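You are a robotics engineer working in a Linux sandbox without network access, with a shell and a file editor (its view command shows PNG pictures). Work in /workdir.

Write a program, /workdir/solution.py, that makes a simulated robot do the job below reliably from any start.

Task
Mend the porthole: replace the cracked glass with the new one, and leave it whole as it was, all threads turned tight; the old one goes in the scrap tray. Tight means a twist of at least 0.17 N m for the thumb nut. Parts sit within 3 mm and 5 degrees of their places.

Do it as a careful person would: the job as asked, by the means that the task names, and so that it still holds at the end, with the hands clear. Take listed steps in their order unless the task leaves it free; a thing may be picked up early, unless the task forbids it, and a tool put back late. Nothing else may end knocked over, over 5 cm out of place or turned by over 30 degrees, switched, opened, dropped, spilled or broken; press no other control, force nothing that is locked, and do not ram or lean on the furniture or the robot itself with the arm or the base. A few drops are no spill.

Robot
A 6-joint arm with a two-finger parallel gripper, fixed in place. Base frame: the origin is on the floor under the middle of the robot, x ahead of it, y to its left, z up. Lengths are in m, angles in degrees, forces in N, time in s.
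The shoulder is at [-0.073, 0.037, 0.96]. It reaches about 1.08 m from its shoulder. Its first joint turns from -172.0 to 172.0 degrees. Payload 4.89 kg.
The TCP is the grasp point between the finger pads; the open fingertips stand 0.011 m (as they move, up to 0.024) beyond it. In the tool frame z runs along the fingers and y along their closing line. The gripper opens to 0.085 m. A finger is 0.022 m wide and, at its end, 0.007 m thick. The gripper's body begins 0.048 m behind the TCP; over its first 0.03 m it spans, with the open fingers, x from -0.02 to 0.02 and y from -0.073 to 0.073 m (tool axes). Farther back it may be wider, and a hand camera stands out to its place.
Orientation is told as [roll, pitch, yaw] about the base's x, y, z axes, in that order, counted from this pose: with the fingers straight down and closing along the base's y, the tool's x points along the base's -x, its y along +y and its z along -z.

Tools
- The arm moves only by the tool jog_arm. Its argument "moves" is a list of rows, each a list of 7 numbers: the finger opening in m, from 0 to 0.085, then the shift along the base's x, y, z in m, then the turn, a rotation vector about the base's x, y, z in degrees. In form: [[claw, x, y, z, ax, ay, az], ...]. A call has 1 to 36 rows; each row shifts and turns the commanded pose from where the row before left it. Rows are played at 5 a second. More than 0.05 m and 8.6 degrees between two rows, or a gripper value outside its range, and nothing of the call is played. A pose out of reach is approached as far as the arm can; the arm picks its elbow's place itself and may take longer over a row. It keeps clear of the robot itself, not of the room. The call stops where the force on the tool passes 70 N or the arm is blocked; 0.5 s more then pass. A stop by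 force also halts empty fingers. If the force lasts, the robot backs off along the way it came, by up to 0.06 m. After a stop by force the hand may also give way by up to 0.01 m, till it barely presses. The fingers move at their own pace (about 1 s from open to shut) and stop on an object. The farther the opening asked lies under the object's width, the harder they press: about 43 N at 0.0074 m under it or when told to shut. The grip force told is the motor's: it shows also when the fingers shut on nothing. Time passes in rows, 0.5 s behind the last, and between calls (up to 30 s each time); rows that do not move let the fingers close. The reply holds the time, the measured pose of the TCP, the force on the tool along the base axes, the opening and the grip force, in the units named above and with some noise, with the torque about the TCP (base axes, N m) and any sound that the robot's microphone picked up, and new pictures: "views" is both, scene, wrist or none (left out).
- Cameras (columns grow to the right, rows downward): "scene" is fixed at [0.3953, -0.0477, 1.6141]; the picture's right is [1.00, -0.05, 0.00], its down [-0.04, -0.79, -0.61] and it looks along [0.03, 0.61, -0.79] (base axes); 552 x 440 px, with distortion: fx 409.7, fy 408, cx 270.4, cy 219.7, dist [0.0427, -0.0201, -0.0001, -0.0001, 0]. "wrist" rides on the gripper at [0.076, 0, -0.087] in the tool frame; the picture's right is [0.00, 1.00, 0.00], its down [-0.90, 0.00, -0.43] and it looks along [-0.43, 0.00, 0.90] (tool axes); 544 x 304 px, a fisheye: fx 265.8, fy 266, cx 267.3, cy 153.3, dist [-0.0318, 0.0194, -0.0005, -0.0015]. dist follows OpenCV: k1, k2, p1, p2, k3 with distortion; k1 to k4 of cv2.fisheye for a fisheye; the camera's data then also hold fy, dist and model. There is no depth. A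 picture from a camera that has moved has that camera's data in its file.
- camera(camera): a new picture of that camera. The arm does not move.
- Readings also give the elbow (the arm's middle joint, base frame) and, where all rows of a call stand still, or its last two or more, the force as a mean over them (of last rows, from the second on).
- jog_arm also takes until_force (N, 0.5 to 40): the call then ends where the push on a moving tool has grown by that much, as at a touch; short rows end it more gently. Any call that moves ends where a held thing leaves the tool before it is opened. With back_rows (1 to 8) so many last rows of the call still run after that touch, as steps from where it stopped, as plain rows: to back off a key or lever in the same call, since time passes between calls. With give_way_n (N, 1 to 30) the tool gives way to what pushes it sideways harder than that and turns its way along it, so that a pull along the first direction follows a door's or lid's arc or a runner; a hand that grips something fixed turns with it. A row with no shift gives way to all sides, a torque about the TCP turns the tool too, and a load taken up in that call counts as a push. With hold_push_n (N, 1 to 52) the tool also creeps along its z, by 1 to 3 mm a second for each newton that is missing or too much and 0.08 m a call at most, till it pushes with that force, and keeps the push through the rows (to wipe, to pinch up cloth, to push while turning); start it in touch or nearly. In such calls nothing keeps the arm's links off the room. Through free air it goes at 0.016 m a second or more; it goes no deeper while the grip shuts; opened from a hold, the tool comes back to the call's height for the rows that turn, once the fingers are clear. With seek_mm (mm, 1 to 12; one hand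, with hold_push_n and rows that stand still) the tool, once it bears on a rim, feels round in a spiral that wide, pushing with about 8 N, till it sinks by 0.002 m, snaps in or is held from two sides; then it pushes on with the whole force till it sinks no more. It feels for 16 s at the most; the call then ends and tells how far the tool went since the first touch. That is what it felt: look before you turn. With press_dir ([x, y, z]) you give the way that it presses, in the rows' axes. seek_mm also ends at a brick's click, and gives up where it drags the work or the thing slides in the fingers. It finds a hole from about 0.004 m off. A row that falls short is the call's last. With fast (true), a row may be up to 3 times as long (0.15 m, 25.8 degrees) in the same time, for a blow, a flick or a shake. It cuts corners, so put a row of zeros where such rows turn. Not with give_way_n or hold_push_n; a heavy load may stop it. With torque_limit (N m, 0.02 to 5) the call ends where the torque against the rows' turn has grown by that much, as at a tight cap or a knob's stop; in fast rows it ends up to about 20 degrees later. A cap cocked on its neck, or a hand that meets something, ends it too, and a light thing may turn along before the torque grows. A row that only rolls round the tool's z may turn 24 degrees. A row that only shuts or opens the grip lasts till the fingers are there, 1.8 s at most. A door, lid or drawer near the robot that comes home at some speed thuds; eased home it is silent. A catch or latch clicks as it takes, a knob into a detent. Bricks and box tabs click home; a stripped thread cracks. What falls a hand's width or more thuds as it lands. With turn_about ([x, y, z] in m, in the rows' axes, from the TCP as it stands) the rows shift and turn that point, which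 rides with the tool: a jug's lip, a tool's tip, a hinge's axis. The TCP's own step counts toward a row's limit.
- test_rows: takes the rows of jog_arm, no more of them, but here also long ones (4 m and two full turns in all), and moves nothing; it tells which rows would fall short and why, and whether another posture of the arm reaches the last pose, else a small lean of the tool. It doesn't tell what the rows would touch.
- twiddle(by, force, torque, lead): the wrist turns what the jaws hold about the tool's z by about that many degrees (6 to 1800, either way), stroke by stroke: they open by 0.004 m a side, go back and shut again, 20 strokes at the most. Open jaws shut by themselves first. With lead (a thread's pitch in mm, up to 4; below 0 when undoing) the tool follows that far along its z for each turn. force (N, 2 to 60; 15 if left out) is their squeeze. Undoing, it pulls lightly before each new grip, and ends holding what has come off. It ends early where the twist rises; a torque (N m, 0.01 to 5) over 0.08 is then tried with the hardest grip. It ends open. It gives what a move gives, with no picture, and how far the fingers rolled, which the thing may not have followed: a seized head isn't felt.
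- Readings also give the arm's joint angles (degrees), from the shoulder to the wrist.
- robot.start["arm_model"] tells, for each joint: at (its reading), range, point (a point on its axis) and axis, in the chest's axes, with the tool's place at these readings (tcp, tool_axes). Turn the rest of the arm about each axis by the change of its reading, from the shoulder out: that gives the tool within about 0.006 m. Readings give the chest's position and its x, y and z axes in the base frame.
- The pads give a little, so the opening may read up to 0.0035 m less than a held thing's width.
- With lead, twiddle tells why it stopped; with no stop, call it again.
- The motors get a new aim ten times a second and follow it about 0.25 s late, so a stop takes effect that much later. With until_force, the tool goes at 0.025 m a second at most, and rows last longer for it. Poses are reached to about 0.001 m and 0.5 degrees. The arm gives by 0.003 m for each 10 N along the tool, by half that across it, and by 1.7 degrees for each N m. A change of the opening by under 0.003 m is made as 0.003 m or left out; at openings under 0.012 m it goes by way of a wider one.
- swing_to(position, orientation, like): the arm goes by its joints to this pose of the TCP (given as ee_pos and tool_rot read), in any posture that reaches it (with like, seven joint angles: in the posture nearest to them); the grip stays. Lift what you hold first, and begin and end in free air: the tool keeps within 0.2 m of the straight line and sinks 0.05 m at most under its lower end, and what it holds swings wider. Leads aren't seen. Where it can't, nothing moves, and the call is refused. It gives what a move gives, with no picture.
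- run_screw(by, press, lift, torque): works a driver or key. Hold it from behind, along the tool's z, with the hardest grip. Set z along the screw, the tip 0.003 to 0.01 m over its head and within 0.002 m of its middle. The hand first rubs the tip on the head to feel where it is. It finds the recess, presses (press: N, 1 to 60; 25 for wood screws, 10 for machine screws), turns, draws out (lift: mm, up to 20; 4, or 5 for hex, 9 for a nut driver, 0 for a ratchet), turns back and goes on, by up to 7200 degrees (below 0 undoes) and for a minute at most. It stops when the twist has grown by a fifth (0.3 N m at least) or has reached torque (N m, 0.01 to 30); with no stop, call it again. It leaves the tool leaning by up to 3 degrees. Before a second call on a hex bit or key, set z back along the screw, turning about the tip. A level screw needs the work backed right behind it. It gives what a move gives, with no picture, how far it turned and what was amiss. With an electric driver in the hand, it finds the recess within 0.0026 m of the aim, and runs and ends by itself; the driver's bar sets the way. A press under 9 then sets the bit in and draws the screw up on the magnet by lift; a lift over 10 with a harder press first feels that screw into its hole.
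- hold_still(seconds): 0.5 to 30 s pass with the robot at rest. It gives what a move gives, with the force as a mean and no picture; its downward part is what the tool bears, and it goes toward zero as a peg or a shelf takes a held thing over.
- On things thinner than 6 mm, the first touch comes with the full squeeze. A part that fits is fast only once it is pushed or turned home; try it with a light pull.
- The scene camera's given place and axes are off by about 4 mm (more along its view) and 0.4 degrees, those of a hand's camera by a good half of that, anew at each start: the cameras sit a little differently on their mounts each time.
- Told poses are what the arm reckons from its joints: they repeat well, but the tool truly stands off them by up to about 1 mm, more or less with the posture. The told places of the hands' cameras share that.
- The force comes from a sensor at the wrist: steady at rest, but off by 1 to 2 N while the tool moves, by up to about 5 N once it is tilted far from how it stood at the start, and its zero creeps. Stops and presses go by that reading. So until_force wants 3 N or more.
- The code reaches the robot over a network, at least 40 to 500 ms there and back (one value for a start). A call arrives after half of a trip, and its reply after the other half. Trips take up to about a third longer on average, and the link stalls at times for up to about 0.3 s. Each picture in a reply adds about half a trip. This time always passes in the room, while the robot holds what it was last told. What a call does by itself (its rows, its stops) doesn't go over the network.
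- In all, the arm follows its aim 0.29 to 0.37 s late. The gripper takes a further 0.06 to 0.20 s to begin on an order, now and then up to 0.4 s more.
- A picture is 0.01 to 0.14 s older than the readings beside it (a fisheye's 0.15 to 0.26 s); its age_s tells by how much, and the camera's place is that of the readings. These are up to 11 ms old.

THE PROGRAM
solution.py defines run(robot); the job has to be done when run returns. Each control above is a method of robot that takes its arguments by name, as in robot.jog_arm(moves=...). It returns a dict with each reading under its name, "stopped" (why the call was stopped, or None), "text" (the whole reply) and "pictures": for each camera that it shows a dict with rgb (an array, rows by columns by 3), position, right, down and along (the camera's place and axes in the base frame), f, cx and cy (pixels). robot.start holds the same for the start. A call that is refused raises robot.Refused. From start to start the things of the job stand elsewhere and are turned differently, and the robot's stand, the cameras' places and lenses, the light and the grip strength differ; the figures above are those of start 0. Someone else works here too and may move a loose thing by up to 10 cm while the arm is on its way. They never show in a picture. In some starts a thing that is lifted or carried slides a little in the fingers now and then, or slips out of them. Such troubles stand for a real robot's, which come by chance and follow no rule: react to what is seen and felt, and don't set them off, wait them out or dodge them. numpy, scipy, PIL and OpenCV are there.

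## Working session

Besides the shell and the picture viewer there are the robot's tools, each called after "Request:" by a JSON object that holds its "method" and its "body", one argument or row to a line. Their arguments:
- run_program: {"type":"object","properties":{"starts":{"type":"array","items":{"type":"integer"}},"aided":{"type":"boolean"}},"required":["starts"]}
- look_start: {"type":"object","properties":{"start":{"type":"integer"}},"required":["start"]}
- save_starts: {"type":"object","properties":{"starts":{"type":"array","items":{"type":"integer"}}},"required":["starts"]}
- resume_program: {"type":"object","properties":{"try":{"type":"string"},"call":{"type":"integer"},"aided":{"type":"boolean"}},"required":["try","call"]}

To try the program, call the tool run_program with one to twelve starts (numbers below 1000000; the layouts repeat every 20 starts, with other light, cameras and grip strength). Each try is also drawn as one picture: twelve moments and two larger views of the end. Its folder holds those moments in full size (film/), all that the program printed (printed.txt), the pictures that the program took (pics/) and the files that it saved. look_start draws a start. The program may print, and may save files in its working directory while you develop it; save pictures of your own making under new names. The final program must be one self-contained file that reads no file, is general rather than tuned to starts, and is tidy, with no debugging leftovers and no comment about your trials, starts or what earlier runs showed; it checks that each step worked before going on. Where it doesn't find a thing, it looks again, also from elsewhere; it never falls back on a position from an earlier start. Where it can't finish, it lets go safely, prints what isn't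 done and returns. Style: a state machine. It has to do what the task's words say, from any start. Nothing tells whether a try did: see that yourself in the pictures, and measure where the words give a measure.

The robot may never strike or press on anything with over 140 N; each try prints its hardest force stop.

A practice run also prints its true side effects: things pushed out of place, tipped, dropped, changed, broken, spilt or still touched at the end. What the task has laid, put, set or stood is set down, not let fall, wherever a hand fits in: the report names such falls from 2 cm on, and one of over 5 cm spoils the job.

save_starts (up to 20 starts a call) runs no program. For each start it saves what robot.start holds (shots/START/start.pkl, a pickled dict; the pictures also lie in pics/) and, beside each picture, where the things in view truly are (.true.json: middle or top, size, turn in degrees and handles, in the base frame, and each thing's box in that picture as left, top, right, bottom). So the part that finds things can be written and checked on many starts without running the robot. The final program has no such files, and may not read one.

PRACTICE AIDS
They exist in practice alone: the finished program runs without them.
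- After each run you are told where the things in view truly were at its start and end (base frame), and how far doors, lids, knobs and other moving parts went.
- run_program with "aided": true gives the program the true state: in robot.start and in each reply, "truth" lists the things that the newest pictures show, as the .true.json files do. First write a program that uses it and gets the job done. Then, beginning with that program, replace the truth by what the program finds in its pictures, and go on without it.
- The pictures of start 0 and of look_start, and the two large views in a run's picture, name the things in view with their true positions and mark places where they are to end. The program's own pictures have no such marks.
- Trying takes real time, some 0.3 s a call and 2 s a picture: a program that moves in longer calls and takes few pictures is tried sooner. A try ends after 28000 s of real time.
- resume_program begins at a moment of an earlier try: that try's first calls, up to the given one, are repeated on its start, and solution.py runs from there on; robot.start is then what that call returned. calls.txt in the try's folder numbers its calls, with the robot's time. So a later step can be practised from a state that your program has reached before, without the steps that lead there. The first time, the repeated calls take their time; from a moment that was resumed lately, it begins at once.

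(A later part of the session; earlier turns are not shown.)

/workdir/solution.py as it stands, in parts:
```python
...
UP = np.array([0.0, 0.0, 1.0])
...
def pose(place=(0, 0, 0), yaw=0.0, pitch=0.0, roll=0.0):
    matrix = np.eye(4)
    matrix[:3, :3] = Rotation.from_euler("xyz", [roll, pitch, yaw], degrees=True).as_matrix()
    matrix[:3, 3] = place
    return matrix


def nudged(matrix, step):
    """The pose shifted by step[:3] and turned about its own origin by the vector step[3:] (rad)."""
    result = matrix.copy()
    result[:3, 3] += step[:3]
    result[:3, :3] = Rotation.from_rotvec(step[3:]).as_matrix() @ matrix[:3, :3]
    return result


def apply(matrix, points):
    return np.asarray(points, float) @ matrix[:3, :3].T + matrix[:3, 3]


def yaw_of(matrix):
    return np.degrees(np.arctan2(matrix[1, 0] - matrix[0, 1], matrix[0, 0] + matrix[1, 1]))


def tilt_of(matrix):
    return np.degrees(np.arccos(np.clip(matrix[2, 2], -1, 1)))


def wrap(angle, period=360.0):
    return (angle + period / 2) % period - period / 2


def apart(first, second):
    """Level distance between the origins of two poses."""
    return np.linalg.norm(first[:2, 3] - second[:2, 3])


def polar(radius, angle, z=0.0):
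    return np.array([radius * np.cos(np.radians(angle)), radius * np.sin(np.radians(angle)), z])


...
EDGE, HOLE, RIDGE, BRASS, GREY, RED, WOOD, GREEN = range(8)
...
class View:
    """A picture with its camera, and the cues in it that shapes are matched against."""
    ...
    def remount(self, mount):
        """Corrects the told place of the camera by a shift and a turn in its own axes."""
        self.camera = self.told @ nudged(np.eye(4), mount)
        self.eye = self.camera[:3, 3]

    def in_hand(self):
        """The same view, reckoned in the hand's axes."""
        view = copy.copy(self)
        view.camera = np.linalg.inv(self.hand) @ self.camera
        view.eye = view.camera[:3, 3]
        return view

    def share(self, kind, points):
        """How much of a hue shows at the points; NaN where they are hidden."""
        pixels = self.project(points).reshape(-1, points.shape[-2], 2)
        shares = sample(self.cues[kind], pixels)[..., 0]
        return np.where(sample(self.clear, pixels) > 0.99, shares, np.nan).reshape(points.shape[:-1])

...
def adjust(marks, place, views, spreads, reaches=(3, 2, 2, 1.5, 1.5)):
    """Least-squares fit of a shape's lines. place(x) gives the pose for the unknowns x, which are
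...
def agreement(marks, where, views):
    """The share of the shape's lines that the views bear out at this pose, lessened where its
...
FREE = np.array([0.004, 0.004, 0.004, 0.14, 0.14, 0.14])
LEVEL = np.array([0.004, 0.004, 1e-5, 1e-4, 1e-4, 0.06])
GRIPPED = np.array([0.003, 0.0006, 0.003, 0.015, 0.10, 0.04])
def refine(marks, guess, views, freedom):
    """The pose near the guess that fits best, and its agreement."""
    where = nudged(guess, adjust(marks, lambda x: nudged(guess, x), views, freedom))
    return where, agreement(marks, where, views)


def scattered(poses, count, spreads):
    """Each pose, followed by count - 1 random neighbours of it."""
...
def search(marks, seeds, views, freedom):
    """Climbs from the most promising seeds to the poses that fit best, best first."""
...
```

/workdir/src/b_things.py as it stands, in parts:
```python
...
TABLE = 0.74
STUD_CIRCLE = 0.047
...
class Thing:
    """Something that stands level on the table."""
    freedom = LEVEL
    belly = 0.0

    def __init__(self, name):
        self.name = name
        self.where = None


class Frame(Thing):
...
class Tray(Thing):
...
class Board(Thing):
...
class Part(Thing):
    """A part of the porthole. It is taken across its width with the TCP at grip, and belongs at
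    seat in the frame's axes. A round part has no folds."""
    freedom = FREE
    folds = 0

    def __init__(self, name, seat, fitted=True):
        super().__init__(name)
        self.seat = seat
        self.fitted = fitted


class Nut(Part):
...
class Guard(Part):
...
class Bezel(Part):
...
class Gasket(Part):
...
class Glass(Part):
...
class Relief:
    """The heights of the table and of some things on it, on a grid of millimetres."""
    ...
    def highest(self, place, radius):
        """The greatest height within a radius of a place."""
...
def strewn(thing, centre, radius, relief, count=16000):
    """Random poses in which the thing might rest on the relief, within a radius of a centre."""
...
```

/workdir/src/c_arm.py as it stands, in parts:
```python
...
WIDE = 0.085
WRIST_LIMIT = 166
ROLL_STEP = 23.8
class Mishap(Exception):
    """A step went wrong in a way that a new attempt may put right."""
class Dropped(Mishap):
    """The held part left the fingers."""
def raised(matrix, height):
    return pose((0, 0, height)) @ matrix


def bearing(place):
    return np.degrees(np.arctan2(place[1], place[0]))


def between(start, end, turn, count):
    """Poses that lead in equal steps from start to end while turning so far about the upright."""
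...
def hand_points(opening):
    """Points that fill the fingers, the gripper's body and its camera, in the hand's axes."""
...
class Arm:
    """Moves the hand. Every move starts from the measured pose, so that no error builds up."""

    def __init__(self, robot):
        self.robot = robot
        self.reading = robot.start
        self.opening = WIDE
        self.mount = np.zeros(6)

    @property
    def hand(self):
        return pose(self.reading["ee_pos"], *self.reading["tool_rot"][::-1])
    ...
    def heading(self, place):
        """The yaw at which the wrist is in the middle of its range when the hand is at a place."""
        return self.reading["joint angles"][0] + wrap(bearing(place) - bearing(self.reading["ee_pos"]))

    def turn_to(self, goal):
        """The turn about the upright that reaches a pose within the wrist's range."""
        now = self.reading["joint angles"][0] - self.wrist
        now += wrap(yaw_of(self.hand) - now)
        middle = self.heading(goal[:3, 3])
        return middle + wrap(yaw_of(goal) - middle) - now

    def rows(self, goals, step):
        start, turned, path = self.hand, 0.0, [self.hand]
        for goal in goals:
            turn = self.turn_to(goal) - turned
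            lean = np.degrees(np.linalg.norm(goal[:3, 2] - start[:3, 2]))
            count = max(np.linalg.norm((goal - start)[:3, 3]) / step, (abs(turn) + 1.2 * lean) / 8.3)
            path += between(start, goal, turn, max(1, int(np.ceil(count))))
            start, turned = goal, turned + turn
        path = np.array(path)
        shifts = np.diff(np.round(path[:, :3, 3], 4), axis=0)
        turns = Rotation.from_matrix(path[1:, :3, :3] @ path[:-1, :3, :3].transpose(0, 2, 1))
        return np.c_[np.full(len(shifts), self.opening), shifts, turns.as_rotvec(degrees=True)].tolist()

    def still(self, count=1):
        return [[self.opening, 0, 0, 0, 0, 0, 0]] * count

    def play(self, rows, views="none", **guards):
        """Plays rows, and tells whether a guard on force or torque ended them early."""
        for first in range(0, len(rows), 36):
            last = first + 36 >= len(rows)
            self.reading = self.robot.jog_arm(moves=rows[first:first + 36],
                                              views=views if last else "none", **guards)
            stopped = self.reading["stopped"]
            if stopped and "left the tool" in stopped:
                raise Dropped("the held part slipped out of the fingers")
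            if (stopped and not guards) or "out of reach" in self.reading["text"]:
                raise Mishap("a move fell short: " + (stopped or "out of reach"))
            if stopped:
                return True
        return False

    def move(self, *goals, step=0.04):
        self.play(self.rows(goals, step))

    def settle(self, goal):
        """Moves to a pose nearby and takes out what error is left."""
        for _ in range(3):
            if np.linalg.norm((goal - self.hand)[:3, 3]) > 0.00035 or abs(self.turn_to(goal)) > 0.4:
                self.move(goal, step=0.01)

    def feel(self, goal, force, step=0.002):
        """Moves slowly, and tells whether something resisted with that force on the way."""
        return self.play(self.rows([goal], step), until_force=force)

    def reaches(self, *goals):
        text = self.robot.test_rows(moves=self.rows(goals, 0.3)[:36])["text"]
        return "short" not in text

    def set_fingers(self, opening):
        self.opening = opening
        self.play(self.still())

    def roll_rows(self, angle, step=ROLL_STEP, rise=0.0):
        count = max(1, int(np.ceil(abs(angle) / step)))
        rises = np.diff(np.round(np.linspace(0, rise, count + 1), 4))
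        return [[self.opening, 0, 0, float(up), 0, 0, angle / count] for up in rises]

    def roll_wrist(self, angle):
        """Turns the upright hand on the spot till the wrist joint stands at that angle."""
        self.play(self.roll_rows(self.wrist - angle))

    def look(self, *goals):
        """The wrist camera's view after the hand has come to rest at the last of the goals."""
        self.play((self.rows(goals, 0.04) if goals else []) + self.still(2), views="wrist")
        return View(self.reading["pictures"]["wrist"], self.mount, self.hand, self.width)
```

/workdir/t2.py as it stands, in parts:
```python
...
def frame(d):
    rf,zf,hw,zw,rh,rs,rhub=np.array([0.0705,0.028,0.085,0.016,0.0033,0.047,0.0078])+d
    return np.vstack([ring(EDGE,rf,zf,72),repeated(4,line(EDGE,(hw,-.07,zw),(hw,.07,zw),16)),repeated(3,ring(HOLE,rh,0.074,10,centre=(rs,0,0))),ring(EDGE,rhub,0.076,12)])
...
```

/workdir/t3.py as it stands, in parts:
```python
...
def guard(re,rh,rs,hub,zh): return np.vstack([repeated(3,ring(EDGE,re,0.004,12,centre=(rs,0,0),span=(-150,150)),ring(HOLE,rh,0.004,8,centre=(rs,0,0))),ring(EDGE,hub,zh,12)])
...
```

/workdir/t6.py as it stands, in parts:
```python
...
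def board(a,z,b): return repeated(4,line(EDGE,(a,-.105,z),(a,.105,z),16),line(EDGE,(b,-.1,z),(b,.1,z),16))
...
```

Request:
{"method": "run_program", "body": {
  "starts": [0],
  "aided": true
}}

```text
start 0: the program ran to its end; ended at 61 s after 49 calls; force stops 0; side effects: none; picture: runs/011_start0/film.png
truly, at the start (base frame, m): porthole frame middle [0.502, 0.466, 0.774], turned -97.0 degrees; glass middle [0.572, 0.324, 0.758], turned -171.0 degrees; porthole gasket middle [0.502, 0.466, 0.783], turned -97.0 degrees; porthole bezel middle [0.514, 0.464, 0.792], turned -97.0 degrees; porthole guard middle [0.514, 0.464, 0.806], turned -97.0 degrees; thumb nut middle [0.549, 0.46, 0.807], turned -97.0 degrees; thumb nut middle [0.484, 0.509, 0.807], turned -97.0 degrees; thumb nut middle [0.474, 0.428, 0.807], turned -97.0 degrees; cracked glass middle [0.502, 0.466, 0.776], turned -97.0 degrees; scrap top [0.535, 0.66, 0.744], turned -78.0 degrees
truly, at the end (base frame, m): porthole frame middle [0.502, 0.466, 0.774], turned -97.0 degrees; glass middle [0.572, 0.324, 0.758], turned -171.0 degrees; porthole gasket middle [0.502, 0.466, 0.783], turned -97.0 degrees; porthole bezel middle [0.514, 0.464, 0.792], turned -97.0 degrees; porthole guard middle [0.514, 0.464, 0.806], turned -97.0 degrees; thumb nut middle [0.549, 0.46, 0.807], turned -97.0 degrees; thumb nut middle [0.484, 0.509, 0.807], turned -97.0 degrees; thumb nut middle [0.474, 0.428, 0.807], turned -97.0 degrees; cracked glass middle [0.502, 0.466, 0.776], turned -97.0 degrees; scrap top [0.535, 0.66, 0.744], turned -78.0 degrees; porthole parts board middle [0.618, 0.229, 0.745], turned -93.0 degrees; scrap tray middle [0.535, 0.66, 0.756], turned -78.0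 degrees; leaflet middle [0.91, 0.479, 0.873], turned -89.0 degrees; white plug middle [0.546, 0.085, 0.746], turned -90.0 degrees; white lead middle [0.648, 0.07, 0.743]; white plug middle [0.546, 0.055, 0.746], turned -90.0 degrees
still -0.1 0.0 0.0 | still -0.1 0.0 0.0 | still -0.1 0.0 0.0 | 
+x.3 -0.4 0.0 0.0 | +x.3 0.3 0.1 -0.2 | +x.3 0.0 0.2 -0.1 | +x.3 -0.3 0.2 -0.1 | +x.3 0.5 -0.1 -0.3 | +x.3 0.3 -0.1 -0.3 | 
-x.3 0.6 -0.1 -0.3 | -x.3 -0.1 0.1 -0.1 | -x.3 0.4 0.0 -0.3 | -x.3 0.0 0.0 -0.2 | -x.3 0.4 -0.1 -0.3 | -x.3 -0.2 -0.1 -0.3 | 
+x10 -0.1 -0.5 -0.1 | -x10 -0.3 -0.1 -0.5 | +x10 0.5 -0.5 -0.3 | -x10 0.2 0.0 -0.4 | +x10 0.1 -0.5 -0.1 | -x10 -0.2 -0.2 -0.6 | 
+y10 0.1 -0.1 -0.6 | -y10 0.3 -0.2 -0.5 | +y10 -0.1 -0.1 -0.3 | -y10 0.3 0.4 -0.3 | +y10 -0.3 -0.4 -0.4 | -y10 0.0 -0.6 -0.3 | 
-z4 0.1 0.1 -0.2 | -z4 0.1 0.5 -0.1 | -z4 0.0 0.1 -0.7 | -z4 0.1 0.1 -0.3 | -z4 0.1 0.1 -0.1 | -z4 0.1 0.5 -0.7 | 
+z4 0.0 0.1 -0.1 | +z4 -0.1 0.0 -0.4 | +z4 -0.2 0.3 -0.9 | +z4 0.3 0.3 -0.1 | +z4 0.0 0.3 -0.3 | +z4 0.0 0.4 -0.6 | 
-z20 -0.1 -0.3 -0.4 | still -0.1 -0.3 -0.4 | +z20 -0.3 -0.3 -0.5 | -z20 -0.4 -0.5 0.1 | still -0.4 -0.5 0.1 | +z20 -0.3 -0.3 -0.4 | -z20 -0.4 -0.6 -0.2 | still -0.4 -0.6 -0.2 | +z20 -0.3 -0.2 -0.8 |
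```

```bash
cd /workdir && cat runs/011_start0/printed.txt
```

```text
still -0.1 0.0 0.0 | still -0.1 0.0 0.0 | still -0.1 0.0 0.0 | 
+x.3 -0.4 0.0 0.0 | +x.3 0.3 0.1 -0.2 | +x.3 0.0 0.2 -0.1 | +x.3 -0.3 0.2 -0.1 | +x.3 0.5 -0.1 -0.3 | +x.3 0.3 -0.1 -0.3 | 
-x.3 0.6 -0.1 -0.3 | -x.3 -0.1 0.1 -0.1 | -x.3 0.4 0.0 -0.3 | -x.3 0.0 0.0 -0.2 | -x.3 0.4 -0.1 -0.3 | -x.3 -0.2 -0.1 -0.3 | 
+x10 -0.1 -0.5 -0.1 | -x10 -0.3 -0.1 -0.5 | +x10 0.5 -0.5 -0.3 | -x10 0.2 0.0 -0.4 | +x10 0.1 -0.5 -0.1 | -x10 -0.2 -0.2 -0.6 | 
+y10 0.1 -0.1 -0.6 | -y10 0.3 -0.2 -0.5 | +y10 -0.1 -0.1 -0.3 | -y10 0.3 0.4 -0.3 | +y10 -0.3 -0.4 -0.4 | -y10 0.0 -0.6 -0.3 | 
-z4 0.1 0.1 -0.2 | -z4 0.1 0.5 -0.1 | -z4 0.0 0.1 -0.7 | -z4 0.1 0.1 -0.3 | -z4 0.1 0.1 -0.1 | -z4 0.1 0.5 -0.7 | 
+z4 0.0 0.1 -0.1 | +z4 -0.1 0.0 -0.4 | +z4 -0.2 0.3 -0.9 | +z4 0.3 0.3 -0.1 | +z4 0.0 0.3 -0.3 | +z4 0.0 0.4 -0.6 | 
-z20 -0.1 -0.3 -0.4 | still -0.1 -0.3 -0.4 | +z20 -0.3 -0.3 -0.5 | -z20 -0.4 -0.5 0.1 | still -0.4 -0.5 0.1 | +z20 -0.3 -0.3 -0.4 | -z20 -0.4 -0.6 -0.2 | still -0.4 -0.6 -0.2 | +z20 -0.3 -0.2 -0.8 | 
```

```bash
cd /workdir && python3 - <<'E'
s=open('src/c_arm.py').read()
s=s.replace('''    """Moves the hand. Every move starts from the measured pose, so that no error builds up."""
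''','''    """Moves the hand, and keeps track of its aim, the pose that was last commanded."""
''').replace('''        self.mount = np.zeros(6)

''','''        self.mount = np.zeros(6)
        self.aim = self.hand

''')
s=s.replace("now += wrap(yaw_of(self.hand) - now)","now += wrap(yaw_of(self.aim) - now)").replace("start, turned, path = self.hand, 0.0, [self.hand]","start, turned, path = self.aim, 0.0, [self.aim]")
a=s.index('            stopped = self.reading["stopped"]');b=s.index('    def feel(')
s=s[:a]+'''            stopped = self.reading["stopped"]
            short = "out of reach" in self.reading["text"]
            for row in rows[first:first + 36]:
                self.aim = nudged(self.aim, np.r_[row[1:4], np.radians(row[4:])])
            if stopped or short:
                self.aim = self.hand
            if stopped and "left the tool" in stopped:
                raise Dropped("the held part slipped out of the fingers")
            if short or (stopped and not guards):
                raise Mishap("a move fell short: " + (stopped or "out of reach"))
            if stopped:
                return True
        return False

    def trim_aim(self):
        """In free air, what lasts of the gap between aim and hand is an error of the aim."""
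        turn = Rotation.from_matrix(self.hand[:3, :3] @ self.aim[:3, :3].T).as_rotvec()
        gap = np.r_[(self.hand - self.aim)[:3, 3], turn]
        self.aim = nudged(self.aim, gap * (1 if np.linalg.norm(gap[:3]) > 0.0015 else 0.3))

    def move(self, *goals, step=0.04):
        self.play(self.rows(goals, step))
        self.trim_aim()

'''+s[b:]
s=s.replace('''        text = self.robot.test_rows(moves=self.rows(goals, 0.3)[:36])["text"]
        return "short" not in text
''','''        rows = self.rows(goals, 0.3, 30)
        return "fall short" not in self.robot.test_rows(moves=rows)["text"]
''').replace("def rows(self, goals, step):","def rows(self, goals, step, swing=8.3):").replace("(abs(turn) + 1.2 * lean) / 8.3)","(abs(turn) + 1.2 * lean) / swing)")
s=s.replace('''views="wrist")
        return View''','''views="wrist")
        self.trim_aim()
        return View''')
open('src/c_arm.py','w').write(s)
E
cat > src/d_find.py <<'E'


# ---------------------------------------------------------------------------------------------
# Knowing where things are
# ---------------------------------------------------------------------------------------------
HOVER = 0.12        # height of the TCP over the table at which the fingers clear everything
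SURE = 0.62         # agreement at which a find needs no second opinion
LIKELY = 0.42       # agreement below which a find is no find


def pulled_in(place, limit):
    """The place, brought nearer to the robot if it lies beyond that distance."""
    scale = min(1.0, limit / np.linalg.norm(place[:2]))
    return np.array([place[0] * scale, place[1] * scale, place[2]])


def turned_like(where, model, folds):
    """Of the poses in which a thing looks the same, the one that is nearest to a model pose."""
    if not folds:
        axis = where[:3, 2]
        return pose(where[:3, 3], bearing(axis) if abs(axis[2]) < 0.9999 else 0, tilt_of(where))
    options = [where @ pose(yaw=360 * i / folds) for i in range(folds)]
    return max(options, key=lambda option: option[:3, 0] @ model[:3, 0])


class Bench:
    """The things on the table, and the ways of finding them with the cameras."""

    def __init__(self, arm):
        self.arm = arm
        self.frame, self.tray, self.board = Frame("frame"), Tray("scrap tray"), Board("board")
        self.old_glass = Glass("cracked glass", pose((0, 0, 0.028)))
        self.new_glass = Glass("new glass", self.old_glass.seat, fitted=False)
        self.gasket = Gasket("gasket", pose((0, 0, 0.039)))
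        self.bezel = Bezel("bezel", pose((0, 0, 0.047)))
        self.guard = Guard("guard", pose((0, 0, 0.056)))
        self.nuts = [Nut("nut %d" % (i + 1), pose(polar(STUD_CIRCLE, 120 * i, 0.06))) for i in range(3)]
        self.parts = [self.old_glass, self.new_glass, self.gasket, self.bezel, self.guard, *self.nuts]
        self.spots = self.bare = None

    def relief(self, *without):
        things = [self.frame, self.tray, self.board, *self.parts]
        return Relief([thing for thing in things if thing not in without])

    def set_frame(self, where):
        self.frame.where = where
        for part in self.parts:
            if part.fitted:
                part.where = where @ part.seat

    def travel(self, goal):
        """The poses by which the empty hand gets to a goal over the top of everything."""
        aim = self.arm.aim
        if apart(aim, goal) < 0.004 and abs(self.arm.turn_to(goal)) < 3:
            return [goal]
        ends = [raised(end, max(0.0, TABLE + HOVER - end[2, 3])) for end in (aim, goal)]
        return [*[end for end, own in zip(ends, (aim, goal)) if end[2, 3] > own[2, 3]], goal]

    def view_from(self, place, yaw, pitch=0.0):
        limit = 0.92 - 0.3 * max(0.0, place[2] - 0.9) - 0.004 * pitch
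        return self.arm.look(*self.travel(pose(pulled_in(place, limit), yaw, pitch)))

    def views_of(self, place, height, turns):
        """Views from over a place, with the camera swung round it by each of the turns."""
        self.arm.opening = WIDE
        spot = np.r_[place[:2], max(TABLE + HOVER - 0.02, place[2] + height)]
        middle = self.arm.heading(spot)
        turns = sorted(turns, reverse=bool(self.arm.wrist < 0))
        return [self.view_from(spot, middle + turn) for turn in turns]

    def overviews(self, centre):
        self.arm.opening = WIDE
        sides = sorted((-0.2, 0.0, 0.2), reverse=bool(self.arm.aim[1, 3] > centre[1]))
        return [self.view_from(np.array([centre[0] - 0.01, centre[1] + side, TABLE + 0.28]), 0, 18)
                for side in sides]

    def spot(self, thing, views, centre, radius):
        """The best fit of the frame, the tray or the board within a radius of a centre."""
        seeds = strewn(thing, centre, radius, Relief([]), int(3000 + 150000 * radius ** 2))
        where, score = search(thing.marks, seeds, views, 2 * LEVEL)[0]
        if thing.where is not None:
            where = turned_like(where, thing.where, 4 if thing is self.frame else thing.folds)
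        return where, score

    def follow(self, thing, views):
        """Finds the frame or the tray anew in views of its place. Tells whether that worked."""
        for radius in (0.01, 0.14):
            where, score = self.spot(thing, views, thing.where[:3, 3], radius)
            if score > LIKELY:
                thing.where = where
                self.set_frame(self.frame.where)
                return True
        return False

    def check(self, thing):
        """Looks where the frame or the tray stands now, and gives that view."""
        for _ in range(3):
            before = thing.where
            height = HOVER if thing is self.frame else 0.17
            yaw = yaw_of(before) if thing is self.frame else self.arm.heading(before[:3, 3])
            view = self.view_from(before[:3, 3] + height * UP, yaw)
            if not self.follow(thing, [view]):
                self.survey()
            elif apart(before, thing.where) < 0.01:
                return view
        raise Mishap("the %s is not to be found" % thing.name)

    def discover(self):
        """Finds the frame roughly: in the scene picture, else by looking round with the hand."""
        centre = np.array([0.5, 0.2, TABLE])
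        scene = View(self.arm.robot.camera(camera="scene")["pictures"]["scene"])
        where, score = self.spot(self.frame, [scene], centre, 0.7)
        for angle in (35, 70, 0, -35, -70):
            if score > LIKELY:
                break
            place = polar(0.7, angle, TABLE + 0.3)
            where, score = self.spot(self.frame, [self.view_from(place, angle, 18)], place, 0.35)
        if score <= LIKELY:
            raise Mishap("the porthole is not to be found")
        self.set_frame(where)

    def calibrate(self):
        """Views the whole porthole from four sides. That tells which way it faces, and how the
        wrist camera really sits on the hand."""
        place = self.frame.where[:3, 3]
        far = self.views_of(place, 0.2, (0,))
        if not self.follow(self.frame, far):
            raise Mishap("the porthole is not where it seemed to be")
        views = far + self.views_of(self.frame.where[:3, 3], HOVER, (-135, -45, 45, 135))
        spreads = np.r_[[0.003] * 3, [0.006] * 3, 0.003, 0.003, 0.03]

        def fitted(marks, start):
            def place(x):
                for view in views:
                    view.remount(x[:6])
                return nudged(start, np.r_[x[6:8], 0, 0, 0, x[8]])
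            x = adjust(marks, place, views, spreads, (7, 6, 5, 4, 3, 2, 2, 1.5, 1.5))
            return place(x), x[:6]

        where = fitted(Frame.marks, self.frame.where)[0]
        holes = Frame.assembled[Frame.assembled[:, 12] == HOLE]
        where = max((where @ pose(yaw=90 * i) for i in range(4)),
                    key=lambda option: agreement(holes, option, views))
        where, mount = fitted(Frame.assembled, where)
        if min(agreement(marks, where, views) for marks in (Frame.marks, holes)) < LIKELY:
            raise Mishap("the views of the porthole do not agree")
        self.arm.mount = mount
        self.set_frame(where)

    def survey(self):
        """Looks over the table for the frame, the tray, the board and the bare cloth between."""
        centre = self.frame.where[:3, 3]
        views = self.overviews(centre)
        for thing in (self.frame, self.tray, self.board):
            if thing.where is None or not self.follow(thing, views):
                where, score = self.spot(thing, views, centre, 0.45)
                if score > LIKELY:
                    thing.where = where
        self.set_frame(self.frame.where)
        steps = np.arange(-0.4, 0.4, 0.004)
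        self.spots = np.dstack(np.meshgrid(centre[0] + steps, centre[1] + steps, TABLE))
        green = [np.nan_to_num(view.share(GREEN, self.spots)) for view in views]
        self.bare = cv2.medianBlur((np.max(green, axis=0) > 0.5).astype(np.uint8), 3)
        return views

    def free_spots(self, part, room):
        """Places on the bare table with that much room round them, nearest to the part first."""
        free = self.bare * (self.relief(part).height(self.spots) < TABLE + 0.001)
        gaps = 0.004 * cv2.distanceTransform(np.pad(free, 1).astype(np.uint8), cv2.DIST_L2, 5)
        roomy = (gaps[1:-1, 1:-1] > room) & (np.linalg.norm(self.spots[..., :2], axis=2) < 0.88)
        spots = self.spots[::2, ::2][roomy[::2, ::2]]
        return spots[np.argsort(np.linalg.norm(spots - part.where[:3, 3], axis=1))]

    def candidates(self, part, views, centre, radius):
        """Fits of a part within a radius of a centre, best first, leaving out its look-alikes."""
        relief = self.relief(part)
        seeds = strewn(part, centre, radius, relief, int(min(20000 + 1e6 * radius ** 2, 90000)))
        if part.where is not None:
            seeds = np.vstack([seeds, scattered(part.where[None], 500, FREE)])
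        twins = [other.where for other in self.parts if type(other) is type(part)
                 and other is not part and other.where is not None]
        for twin in twins:
            seeds = seeds[np.linalg.norm(seeds[:, :3, 3] - twin[:3, 3], axis=1) > 1.4 * part.radius]
        fits = [self.levelled(part, fit, views, relief) for fit in search(part.marks, seeds, views, FREE)]
        fits = [(where, score) for where, score in fits
                if -0.004 < relief.clearance(apply(where, np.vstack(part.blocks))) + 0.03
                and all(np.linalg.norm((where - twin)[:3, 3]) > 0.9 * part.radius for twin in twins)
                and apply(where, np.vstack(part.blocks))[:, 2].min() > TABLE - 0.004]
        return sorted(fits, key=lambda fit: -fit[1])

    @staticmethod
    def levelled(part, fit, views, relief):
        """The fit with the part lying flat, unless the views speak for a tilt."""
        where, score = fit
        middle = np.vstack(part.blocks).mean(0)
        flat = pose(yaw=yaw_of(where)) if where[2, 2] > 0 else pose(pitch=180)
        flat[:3, 3] = apply(where, middle) - flat[:3, :3] @ middle
        flat, flat_score = refine(part.marks, flat, views, FREE * (1, 1, 1, 1e-3, 1e-3, 1))
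        return (flat, flat_score) if flat_score > score - 0.05 else fit

    def examine(self, part, place, radius):
        """The best fit of a part in close views of a place."""
        views = self.views_of(place, 0.1, (-50, 50))
        return max(self.candidates(part, views, place, radius), key=lambda fit: fit[1], default=(None, 0))

    def locate(self, part):
        """Finds a loose part: where it was last, else round there, else anywhere on the table."""
        best = (None, 0.0)
        last = (self.board.where if self.board.where is not None else self.frame.where) \
            if part.where is None else part.where
        last = last[:3, 3]
        if part.where is not None:
            best = self.examine(part, last, 0.04)
        for wide in (False, True):
            if best[1] > SURE:
                break
            views = self.survey() if wide else self.views_of(last, 0.19, (-70, 0, 70))
            centre, radius = (self.frame.where[:3, 3], 0.42) if wide else (last, 0.2)
            tried = []
            for where, _ in self.candidates(part, views, centre, radius):
                if best[1] <= SURE and all(apart(where, other) > 0.02 for other in tried):
                    tried.append(where)
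                    best = max(best, self.examine(part, where[:3, 3], 0.025), key=lambda fit: fit[1])
            if best[1] > LIKELY + 0.08:
                break
        if best[1] < LIKELY:
            raise Mishap("the %s is not to be found" % part.name)
        part.where = turned_like(best[0], self.frame.where, part.folds)
E
cat > src/e_hand.py <<'E'


# ---------------------------------------------------------------------------------------------
# Handling the parts
# ---------------------------------------------------------------------------------------------
GAP = 0.006         # how far a carried part keeps above what is under it
NUT_LEAN = (-25, 65)    # how far the hand can be pitched near the table, for its camera and body


def lean_of(grip):
    """By how much a part is pitched in the hand."""
    return np.degrees(np.arctan2(grip[0, 2], grip[2, 2]))


def righting_pitch(grip):
    """The hand's pitch that stands the held part upright, or else on its rim, and the tilt left."""
    for rest in (0, 90, -90):
        wanted = wrap(rest - lean_of(grip))
        pitch = np.clip(wanted, *NUT_LEAN)
        if abs(wanted - pitch) <= 12:
            return pitch, abs(rest)
    return 0.0, 180


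class Handler:
    """Takes, carries and sets down one part at a time."""

    def __init__(self, arm, bench):
        self.arm, self.bench = arm, bench
        self.held = None
        self.grip = None        # pose of the held part in the hand

    def surroundings(self, part):
        bench = self.bench
        return bench.relief(part, *([bench.gasket] if part is bench.bezel else []))

    def choose(self, options, part, margin=0.004):
        """Of (cost, hand pose) pairs, the pose that is cheapest, clear of things and in reach."""
        relief = self.surroundings(part)
        points = np.vstack([hand_points(opening) for opening in (part.opening, part.width)])
        ranked = []
        for cost, hand in options:
            twist = abs(wrap(yaw_of(hand) - self.arm.heading(hand[:3, 3])))
            clearance = relief.clearance(apply(hand, points))
            if twist < (WRIST_LIMIT if tilt_of(hand) < 25 else 125) and clearance > -0.001:
                ranked.append((cost + (twist / 150) ** 2 + 400 * max(0.0, margin - clearance), hand))
        for _, hand in sorted(ranked, key=lambda entry: entry[0])[:12]:
            if self.arm.reaches(raised(hand, 0.06), hand):
                return hand
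        raise Mishap("the hand finds no room for the %s" % part.name)

    def grasps(self, part):
        """The ways to take a loose part, with their costs."""
        if isinstance(part, Nut) and tilt_of(part.where) > 1:
            return self.tumbled_grasps(part)
        spins = range(0, 360, 120 if part.folds else 15)
        hands = [part.where @ pose(yaw=spin) @ pose(part.grip, flip)
                 for spin in spins for flip in ((0, 180) if part.folds else (0,))]
        facing = yaw_of(self.bench.frame.where)
        return [(abs(wrap(yaw_of(hand) - facing)) / 200, hand) for hand in hands]

    @staticmethod
    def tumbled_grasps(nut):
        """The ways to take a nut across its rim from which it can be set down nearer upright."""
        options = []
        for spin in range(0, 360, 15):
            closing = (nut.where @ pose(yaw=spin))[:3, 1]
            if abs(closing[2]) > 0.55:
                continue
            level = pose(apply(nut.where, nut.waist * UP), bearing(closing) - 90, 0,
                         np.degrees(np.arcsin(closing[2])))
            for pitch in (-15, 0, 15, 30, 45, 60):
                for depth in (0.019, 0.0215, 0.024):
                    hand = level @ pose(pitch=pitch) @ pose(depth * UP)
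                    grip = np.linalg.inv(hand) @ nut.where
                    back, rest = righting_pitch(grip)
                    if rest < max(45, tilt_of(nut.where) - 25):
                        left = abs(wrap(lean_of(grip) + back)) - rest
                        options.append((rest / 30 + (tilt_of(hand) + abs(back)) / 100
                                        + abs(left) / 20 + 60 * depth, hand))
        return options

    def take(self, part):
        """Finds the part and closes the fingers on it."""
        arm, bench = self.arm, self.bench
        if part.fitted:
            arm.opening = WIDE
            bench.check(bench.frame)
            hand = part.where @ pose(part.grip)
        else:
            bench.locate(part)
            hand = self.choose(self.grasps(part), part, 0.002 if isinstance(part, Nut) else 0.004)
        self.close_on(part, hand)

    def close_on(self, part, hand):
        arm = self.arm
        arm.opening = part.opening
        arm.move(*self.bench.travel(hand @ pose(0.028 * UP)))
        if arm.feel(hand, 6, 0.003) and np.linalg.norm((hand - arm.hand)[:3, 3]) > 0.002:
            part.fitted = part.fitted and isinstance(part, Nut)
            raise Mishap("the fingers met something on their way to the %s" % part.name)
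        self.grip = np.linalg.inv(arm.hand) @ part.where
        self.grip[1, 3] -= apply(self.grip, part.waist * UP)[1]
        arm.set_fingers(part.squeeze)
        if not -0.0045 < arm.width - part.width < 0.002:
            part.fitted = part.fitted and isinstance(part, Nut)
            raise Mishap("the fingers did not close on the %s" % part.name)
        self.held = part

    def clear_height(self, hand, relief):
        """The height of the hand, at that place and turn, at which it and its part are clear."""
        part, where = self.held, hand @ self.grip
        lowest = apply(where, np.vstack(part.blocks))[:, 2].min() - part.belly
        rise = max(relief.highest(apply(where, part.waist * UP), part.radius + 0.008) - lowest,
                   -relief.clearance(apply(hand, hand_points(part.width + 0.01))))
        return hand[2, 3] + rise + GAP

    def lift(self):
        """Raises the held part clear of what it rested on, or off the studs."""
        arm, part = self.arm, self.held
        rise = self.clear_height(arm.aim, self.surroundings(part)) - arm.aim[2, 3]
        if arm.feel(raised(arm.aim, max(rise, GAP)), 9, 0.003):
            self.release()
            raise Mishap("the %s does not come free" % part.name)
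        part.fitted = False

    def carry(self, goal):
        """Carries the held part low over the things on the table, till it is just above the goal."""
        arm, relief = self.arm, self.surroundings(self.held)
        turn = arm.turn_to(goal)
        swing = abs(turn) + abs(tilt_of(goal) - tilt_of(arm.aim))
        path = [arm.aim, *between(arm.aim, goal, turn, int(max(apart(arm.aim, goal) / 0.012, swing / 7)) + 1)]
        heights = np.pad([self.clear_height(hand, relief) for hand in path], 1, "edge")
        heights = np.max([heights[:-2], heights[1:-1], heights[2:]], axis=0)
        arm.move(*[raised(hand, height - hand[2, 3]) for hand, height in zip(path, heights)], step=0.016)
        self.check_held()

    def check_held(self):
        if self.arm.width < self.held.width - 0.0045:
            raise Dropped("the %s is no longer between the fingers" % self.held.name)

    def lower(self, goal, beyond):
        """Lowers the held part till it bears on something. Tells how far above the goal that is."""
        self.arm.feel(raised(goal, -beyond), 4, 0.0015)
        self.check_held()
        return self.arm.hand[2, 3] - goal[2, 3]

    def release(self):
        """Opens the fingers a little and draws them straight back."""
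        arm, part = self.arm, self.held
        if part is not None:
            part.where = turned_like(arm.hand @ self.grip, arm.hand @ self.grip, part.folds)
            arm.set_fingers(part.opening)
        self.held = None
        arm.move(arm.aim @ pose(0.035 * UP), step=0.015)

    def resting(self, place, yaw, pitch):
        """The hand's pose at which the held part rests on the level of a place."""
        hand = pose(yaw=yaw, pitch=pitch)
        where = hand @ self.grip
        hand[:2, 3] = place[:2] - apply(where, self.held.waist * UP)[:2]
        hand[2, 3] = place[2] - apply(where, np.vstack(self.held.blocks))[:, 2].min()
        return hand

    def set_down(self, goal):
        part = self.held
        self.carry(goal)
        height = self.lower(goal, 0.006)
        self.release()
        if height > part.belly + 0.008:
            raise Mishap("the %s came to rest on something" % part.name)

    def park(self):
        """Sets the held part down on the bare table, upright if one turn of the hand can do that."""
        arm, part = self.arm, self.held
        part.where = arm.hand @ self.grip
        pitch, rest = righting_pitch(self.grip)
        spots = self.bench.free_spots(part, max(part.radius + 0.018, 0.034))
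        if abs(pitch) < 30:
            spots, yaws = spots[:40:8], yaw_of(arm.aim) + np.arange(0, 360, 20)
        else:
            spots, yaws = spots[::1 + len(spots) // 40], np.arange(0, 360, 20)
        relief, points = self.surroundings(part), hand_points(part.opening)
        options = []
        for spot in spots:
            for yaw in yaws:
                hand, opposite = (self.resting(spot, yaw + turn, pitch) for turn in (0, 180))
                twist = abs(wrap(yaw - arm.heading(spot)))
                if rest and (abs(twist - 90) > 25 or relief.clearance(apply(opposite, points)) < 0):
                    continue
                options.append((5 * apart(hand, arm.aim) + abs(wrap(yaw - yaw_of(arm.aim))) / 250, hand))
        self.set_down(self.choose(options, part, 0.001))

    def regrip_by_sight(self, view):
        """Measures how the part sits in the fingers now. Tells how far it has slid."""
        part, own = self.held, [view.in_hand()]
        seeds = scattered(self.grip[None], 3000, 1.5 * GRIPPED)
        grip, score = search(part.marks, seeds, own, GRIPPED)[0]
        self.seen = (grip, score, refine(part.marks, self.grip, own, GRIPPED / 4))
        return grip, score

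    def seat_hands(self, seat):
        """The hand poses that bring the held part to a seat, with their costs."""
        spins = range(0, 360, 120 if self.held.folds else 15)
        level = self.grip if self.held.folds else self.grip @ pose(yaw=-yaw_of(self.grip))
        hands = [seat @ pose(yaw=spin) @ np.linalg.inv(level) for spin in spins]
        return [(abs(wrap(yaw_of(hand) - yaw_of(seat))) / 60, hand) for hand in hands]

    def insert(self, seat, tolerance, yaw=None):
        """Brings the held part to a seat, given in the frame's axes, and lowers it home."""
        arm, bench, part = self.arm, self.bench, self.held

        def goal_near(yaw):
            hands = [hand for _, hand in self.seat_hands(bench.frame.where @ seat)]
            return min(hands, key=lambda hand: abs(wrap(yaw_of(hand) - yaw)))

        goal = goal_near(yaw_of(bench.frame.where) if yaw is None else yaw)
        for _ in range(3):
            self.carry(goal)
            view, before = arm.look(), bench.frame.where
            self.regrip_by_sight(view)
            if not bench.follow(bench.frame, [view]):
                raise Mishap("the frame is not where it was")
            goal = goal_near(yaw_of(goal))
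            if apart(before, bench.frame.where) < 0.003:
                break
        above = arm.aim[2, 3] - goal[2, 3]
        for shift in [np.zeros(3)] + [polar(0.0014, angle) for angle in (0, 180, 90, 270)]:
            aim = pose(shift) @ goal
            arm.move(raised(aim, above), step=0.004)
            height = self.lower(aim, 0.004)
            if height < tolerance:
                return
            above = height + 0.003
            arm.move(raised(arm.aim, 0.003), step=0.004)
        raise Mishap("the %s does not go home" % part.name)
E
cat > src/f_job.py <<'E'


# ---------------------------------------------------------------------------------------------
# The job, as a state machine. Each state does one step, checks it and names the next state. After
# a mishap the hand is made free and the same state starts again from what it then sees.
# ---------------------------------------------------------------------------------------------
THREAD = 6.0        # turns that a nut makes from its seat to the end of the stud's thread
PITCH = 0.001
LOOSE_GRIP = 0.033  # opening at which the fingers swing round a nut without touching it
MISHAP_LIMIT = 30


class Job:
    def __init__(self, robot):
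        self.arm = Arm(robot)
        self.bench = Bench(self.arm)
        self.handler = Handler(self.arm, self.bench)
        self.turns_out = {nut: 0.0 for nut in self.bench.nuts}
        self.parked = set()

    def run(self):
        state, mishaps = self.find_porthole, 0
        while state is not None:
            try:
                state = state()
            except (Mishap, self.arm.robot.Refused) as mishap:
                print("%s: %s" % (state.__name__.replace("_", " "), mishap))
                mishaps += 1
                self.free_hand(mishap)
                if mishaps > MISHAP_LIMIT:
                    print("NOT DONE: gave up at '%s'" % state.__name__.replace("_", " "))
                    break
        self.arm.opening = WIDE
        self.arm.move(raised(self.arm.aim, max(0.0, TABLE + 0.2 - self.arm.aim[2, 3])))

    def free_hand(self, mishap):
        """Ends with the fingers empty and drawn back; a loose part in them is set down first."""
        handler = self.handler
        part = handler.held
        if part is not None and not part.fitted and not isinstance(mishap, Dropped):
            try:
                handler.lift()
                handler.park()
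                return
            except Mishap as second:
                print("setting down the %s: %s" % (part.name, second))
        if handler.held is not None:
            part.fitted = part.fitted and not isinstance(mishap, Dropped)
        handler.release()

    # -- Helpers ---------------------------------------------------------------------------------
    def put_aside(self, part):
        """Takes a part from wherever it is and leaves it upright on the table."""
        for _ in range(4):
            if self.handler.held is None:
                self.handler.take(part)
            self.handler.lift()
            self.handler.park()
            self.bench.locate(part)
            if tilt_of(part.where) < 5:
                self.parked.add(part)
                return
        raise Mishap("the %s does not lie flat" % part.name)

    def fit(self, part, tolerance):
        """Takes a part from wherever it is and sets it on its seat."""
        self.parked.discard(part)
        self.handler.take(part)
        self.handler.lift()
        self.handler.insert(part.seat, tolerance)
        self.handler.release()

    def nut_hand(self, nut):
        """The hand's pose for turning a nut on its stud, at the present yaw."""
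        place = apply(self.bench.frame.where @ nut.seat, nut.grip) + self.turns_out[nut] * PITCH * UP
        return pose(place, yaw_of(self.arm.aim))

    def go_to_nut(self, nut, wrist):
        """Brings the open fingers round a nut on its stud, with the wrist at that angle."""
        arm = self.arm
        arm.opening = LOOSE_GRIP
        arm.move(*self.bench.travel(raised(self.nut_hand(nut), 0.024)))
        arm.roll_wrist(wrist)
        if arm.feel(self.nut_hand(nut), 6, 0.003):
            raise Mishap("the fingers met something on their way to %s" % nut.name)

    def swing_back(self, wrist):
        self.arm.opening = LOOSE_GRIP
        self.arm.play(self.arm.still() + self.arm.roll_rows(self.arm.wrist - wrist))

    def stroke(self, nut, angle, step=ROLL_STEP, **guards):
        """Grips a nut and turns it by an angle (below 0 tightens). Tells whether torque ended that."""
        arm, wrist = self.arm, self.arm.wrist
        rows = arm.rows([self.nut_hand(nut)], 0.004) if arm.opening != nut.squeeze else []
        arm.opening = nut.squeeze
        stopped = arm.play(rows + arm.still() + arm.roll_rows(angle, step, PITCH * angle / 360), **guards)
        if abs(arm.width - nut.width) > 0.003:
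            nut.fitted = False
            raise Mishap("%s is not on its stud" % nut.name)
        self.turns_out[nut] = float(np.clip(self.turns_out[nut] + (wrist - arm.wrist) / 360, 0, THREAD))
        return stopped

    def comes_off(self):
        """Tries the gripped nut with a light pull."""
        return not self.arm.feel(raised(self.arm.aim, 0.004), 5)

    # -- States ----------------------------------------------------------------------------------
    def find_porthole(self):
        self.bench.discover()
        self.bench.calibrate()
        return self.find_the_rest

    def find_the_rest(self):
        bench = self.bench
        bench.survey()
        if bench.tray.where is None:
            raise Mishap("the scrap tray is not to be found")
        bench.locate(bench.new_glass)
        return self.remove_nuts

    def remove_nuts(self):
        arm, handler = self.arm, self.handler
        nut = next((nut for nut in self.bench.nuts if nut not in self.parked), None)
        if nut is None:
            return self.remove_guard
        if nut.fitted:
            arm.opening = WIDE
            self.bench.check(self.bench.frame)
            self.go_to_nut(nut, WRIST_LIMIT)
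            for _ in range(12):
                self.stroke(nut, arm.wrist + WRIST_LIMIT)
                if self.turns_out[nut] > THREAD - 0.8 and self.comes_off():
                    break
                self.swing_back(WRIST_LIMIT)
            else:
                raise Mishap("%s does not come off" % nut.name)
            handler.held, handler.grip, nut.fitted = nut, pose(-np.array(nut.grip)), False
        self.put_aside(nut)
        return self.remove_nuts

    def remove_guard(self):
        if self.bench.guard.fitted:
            self.bench.survey()
        self.put_aside(self.bench.guard)
        return self.remove_bezel

    def remove_bezel(self):
        self.put_aside(self.bench.bezel)
        return self.remove_gasket

    def remove_gasket(self):
        """The gasket may have come away under the bezel; then it stays there."""
        bench = self.bench
        if self.bezel_on_gasket():
            bench.gasket.fitted, bench.gasket.where = False, None
        else:
            self.put_aside(bench.gasket)
        return self.scrap_old_glass

    def bezel_on_gasket(self):
        bezel = self.bench.bezel
        ground = self.handler.surroundings(bezel).highest(bezel.where[:3, 3], 0.025)
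        return bezel.where[2, 3] - ground > bezel.belly / 2

    def scrap_old_glass(self):
        arm, bench, handler = self.arm, self.bench, self.handler
        glass, tray = bench.old_glass, bench.tray
        arm.opening = WIDE
        bench.check(tray)
        handler.take(glass)
        handler.lift()
        middle = tray.where[:3, 3] + tray.floor * UP
        options = [(50 * inward + abs(pitch) / 8,
                    handler.resting(middle - polar(inward, yaw), yaw, pitch))
                   for yaw in yaw_of(tray.where) + np.arange(0, 360, 90)
                   for inward in (0, 0.012, 0.022) for pitch in (0, -8, -15)]
        handler.set_down(handler.choose(options, glass))
        bench.check(tray)
        bench.locate(glass)
        if np.abs(apply(np.linalg.inv(tray.where), glass.where[:3, 3]) / (0.04, 0.045, 0.015)).max() > 1:
            raise Mishap("the cracked glass is not in the tray")
        return self.fit_new_glass

    def seated(self, part, views=None):
        """Checks by sight that a part that was just set on the frame sits in its seat."""
        bench = self.bench
        views = bench.views_of(bench.frame.where[:3, 3], HOVER, (-50, 50))
        if not bench.follow(bench.frame, views):
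            bench.check(bench.frame)
            raise Mishap("the frame was not where it had been")
        seat = bench.frame.where @ part.seat
        seat = turned_like(seat, part.where, part.folds) if part.folds else seat
        where, score = refine(part.marks, seat, views, FREE)
        off = np.linalg.inv(seat) @ where
        if score < LIKELY or np.linalg.norm(off[:3, 3]) > 0.003 or tilt_of(off) > 4:
            raise Mishap("the %s does not sit right" % part.name)
        part.fitted, part.where = True, seat
        return views

    def fit_new_glass(self):
        self.fit(self.bench.new_glass, 0.0022)
        self.seated(self.bench.new_glass)
        return self.fit_gasket

    def fit_gasket(self):
        gasket = self.bench.gasket
        if gasket.where is not None:
            self.fit(gasket, 0.0025)
            self.seated(gasket)
        return self.fit_bezel

    def fit_bezel(self):
        self.fit(self.bench.bezel, 0.003)
        self.seated(self.bench.bezel)
        self.bench.gasket.fitted = True
        return self.fit_guard

    def fit_guard(self):
        self.fit(self.bench.guard, 0.003)
        self.seated(self.bench.guard)
        return self.fit_nuts

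    def fit_nuts(self):
        """Starts a nut on its stud and runs it down to half a turn short of its seat."""
        arm, bench, handler = self.arm, self.bench, self.handler
        nut = next((nut for nut in bench.nuts if not nut.fitted or self.turns_out[nut] > 0.7), None)
        if nut is None:
            return self.tighten_nuts
        if nut.fitted:
            bench.check(bench.frame)
            self.go_to_nut(nut, -WRIST_LIMIT)
        else:
            handler.take(nut)
            if tilt_of(nut.where) > 1:
                self.put_aside(nut)
                return self.fit_nuts
            handler.lift()
            start = raised(nut.seat, THREAD * PITCH)
            handler.insert(start, 0.0018, arm.heading(apply(bench.frame.where, start[:3, 3])) + 155)
            self.turns_out[nut] = THREAD
            self.stroke(nut, arm.wrist - WRIST_LIMIT, torque_limit=0.2)
            if self.comes_off():
                raise Mishap("the thread of %s did not catch" % nut.name)
            handler.held, nut.fitted = None, True
        while self.turns_out[nut] > 0.55:
            self.swing_back(-WRIST_LIMIT)
            angle = min(2 * WRIST_LIMIT, 360 * (self.turns_out[nut] - 0.45))
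            self.stroke(nut, -angle, torque_limit=0.3)
        self.let_go_of_nut()
        return self.fit_nuts

    def let_go_of_nut(self):
        self.arm.set_fingers(LOOSE_GRIP)
        self.arm.move(raised(self.arm.aim, 0.024))

    def tighten_nuts(self):
        arm, bench = self.arm, self.bench
        bench.check(bench.frame)
        for nut in bench.nuts:
            self.go_to_nut(nut, -WRIST_LIMIT)
            arm.set_fingers(nut.squeeze)
            out = []
            for _ in range(70):
                arm.play(arm.roll_rows(-4.5))
                out.append("%d:%d" % (yaw_of(arm.hand), 100 * arm.reading["wrist_torque"][2]))
                if arm.reading["wrist_torque"][2] > 0.38:
                    break
            print(" ".join(out))
            self.let_go_of_nut()
        arm.opening = WIDE
        bench.check(bench.frame)
        return None


def run(robot):
    Job(robot).run()
E
sed -i 's/    belly = 0.0$/    belly = 0.0     # depth of what may cling to its underside/; s/^    folds = 0$/    folds = 0\n    waist = 0.005   # height of its middle/' src/b_things.py
cat > hooks.py <<'E'


# ---- development hooks (never part of the final program) ----
import pickle as _pk, builtins as _b, traceback as _tb, time as _t
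_LOG = open("log.txt", "w", buffering=1)
_NOTES = []
_ST = {"n": 0, "calls": 0, "truth": [], "t": 0}
def _log(*a): _b.print(*a, file=_LOG)
def print(*a):
    _log("## t=%.0f" % _ST["t"], *a); _NOTES.append("%.0f " % _ST["t"] + " ".join(map(str, a))[:90])
def _f(T): return "[%.1f %.1f %.1f y%.1f t%.1f]" % (*(1000 * T[:3, 3]), yaw_of(T), tilt_of(T)) if T is not None else "None"
class _Robot:
    def __init__(s, r): s.r = r; s.start = r.start; s.Refused = r.Refused
    def __getattr__(s, name):
        def call(**kw):
            o = getattr(s.r, name)(**kw); _ST["calls"] += 1
            if "ee_pos" in o:
                _ST["t"] = o["time"]
                g = " ".join("%s=%s" % (k, v) for k, v in kw.items() if k not in ("moves", "views"))
                _log("  c%d t=%.1f n=%d %s" % (_ST["calls"], o["time"], len(kw.get("moves", [])), g), o["ee_pos"], o["tool_rot"], "F", o["ft_force"], "Tz", o["wrist_torque"][2], "w", o["width"], o["grip_force"], "q7", o["joint angles"][6], (o["stopped"] or "")[:50], *[l for l in o["text"].split("\n") if "sound" in l or "heard" in l])
            if o.get("pictures"):
                if o.get("truth"): _ST["truth"] = o["truth"]
                o["mount"] = _ST["arm"].mount
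                _pk.dump(o, open("%03d.pkl" % _ST["n"], "wb")); _log("  pic", _ST["n"]); _ST["n"] += 1
            return o
        return call
_NAMES = {"cracked glass": "cracked glass", "new glass": "glass", "gasket": "porthole gasket", "bezel": "porthole bezel", "guard": "porthole guard", "frame": "porthole frame", "scrap tray": "scrap tray"}
def _true(thing, T):
    c = [t for t in _ST["truth"] if t["name"] == _NAMES.get(thing.name, "thumb nut")]
    if not c or T is None: return ""
    def mid(t): return np.array(t["centre"]) - (polar(0.01175, t["yaw"] + 90) if thing.name in ("bezel", "guard") else 0)
    t = min(c, key=lambda t: np.linalg.norm(mid(t) - T[:3, 3]))
    return "err %s tilt %s" % (np.round(1000 * (apply(T, (0, 0, t["size"][2] / 2)) - mid(t)), 1), t["tilt"])
def _wrap(cls, name, after):
    f = getattr(cls, name)
    def g(self, *a, **k):
        r = f(self, *a, **k); _log(name.upper(), after(self, r, *a)); return r
    g.__name__ = name; setattr(cls, name, g)
_wrap(Bench, "spot", lambda s, r, th, v, c, rad: "%s r=%.2f %s %.2f %s" % (th.name, rad, _f(r[0]), r[1], _true(th, r[0])))
_wrap(Bench, "candidates", lambda s, r, p, v, c, rad: "%s r=%.2f " % (p.name, rad) + " ".join("%s %.2f" % (_f(w), a) for w, a in r[:3]))
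_wrap(Bench, "locate", lambda s, r, p: "%s %s %s" % (p.name, _f(p.where), _true(p, p.where)))
_wrap(Bench, "calibrate", lambda s, r: "%s %s %s" % (np.round(s.arm.mount * 1000, 1), _f(s.frame.where), _true(s.frame, s.frame.where)))
_wrap(Handler, "lower", lambda s, r, g, b: "%s %.1f" % (s.held.name, 1000 * r))
_wrap(Handler, "choose", lambda s, r, *a: _f(r))
_wrap(Handler, "regrip_by_sight", lambda s, r, v: "%s felt %s search %s %.2f near %s %.2f felt-%s" % (s.held.name, _f(s.grip), _f(s.seen[0]), s.seen[1], _f(s.seen[2][0]), s.seen[2][1], _true(s.held, v.hand @ s.grip)))
_refine = refine
def _state(name):
    f = getattr(Job, name)
    def g(self):
        _log("== STATE", name, "t=%.0f call %d" % (_ST["t"], _ST["calls"])); return f(self)
    g.__name__ = name; setattr(Job, name, g)
for _n in [n for n in vars(Job) if n.startswith(("find_", "remove_", "scrap_", "fit_", "tighten_", "inspect"))]: _state(_n)
def run(robot):
    job = Job(_Robot(robot)); _ST["arm"] = job.arm
    try: job.run()
    except Exception: _log(_tb.format_exc()); _NOTES.append(_tb.format_exc()[-400:])
    _b.print("cpu %.0f" % _t.process_time(), "; ".join(_NOTES[:8]), "..." * (len(_NOTES) > 8))
E
cat > build.sh <<'E'
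cd /workdir; cat src/*.py > prog.py; cat prog.py hooks.py $1 > solution.py; python3 -c "import ast;ast.parse(open('solution.py').read())"; python3 -m pyflakes prog.py 2>/dev/null; wc -l prog.py
E
sed -i 's/^MISHAP_LIMIT = 30/MISHAP_LIMIT = 4/' src/f_job.py; bash build.sh
```

```text
1477 prog.py
```

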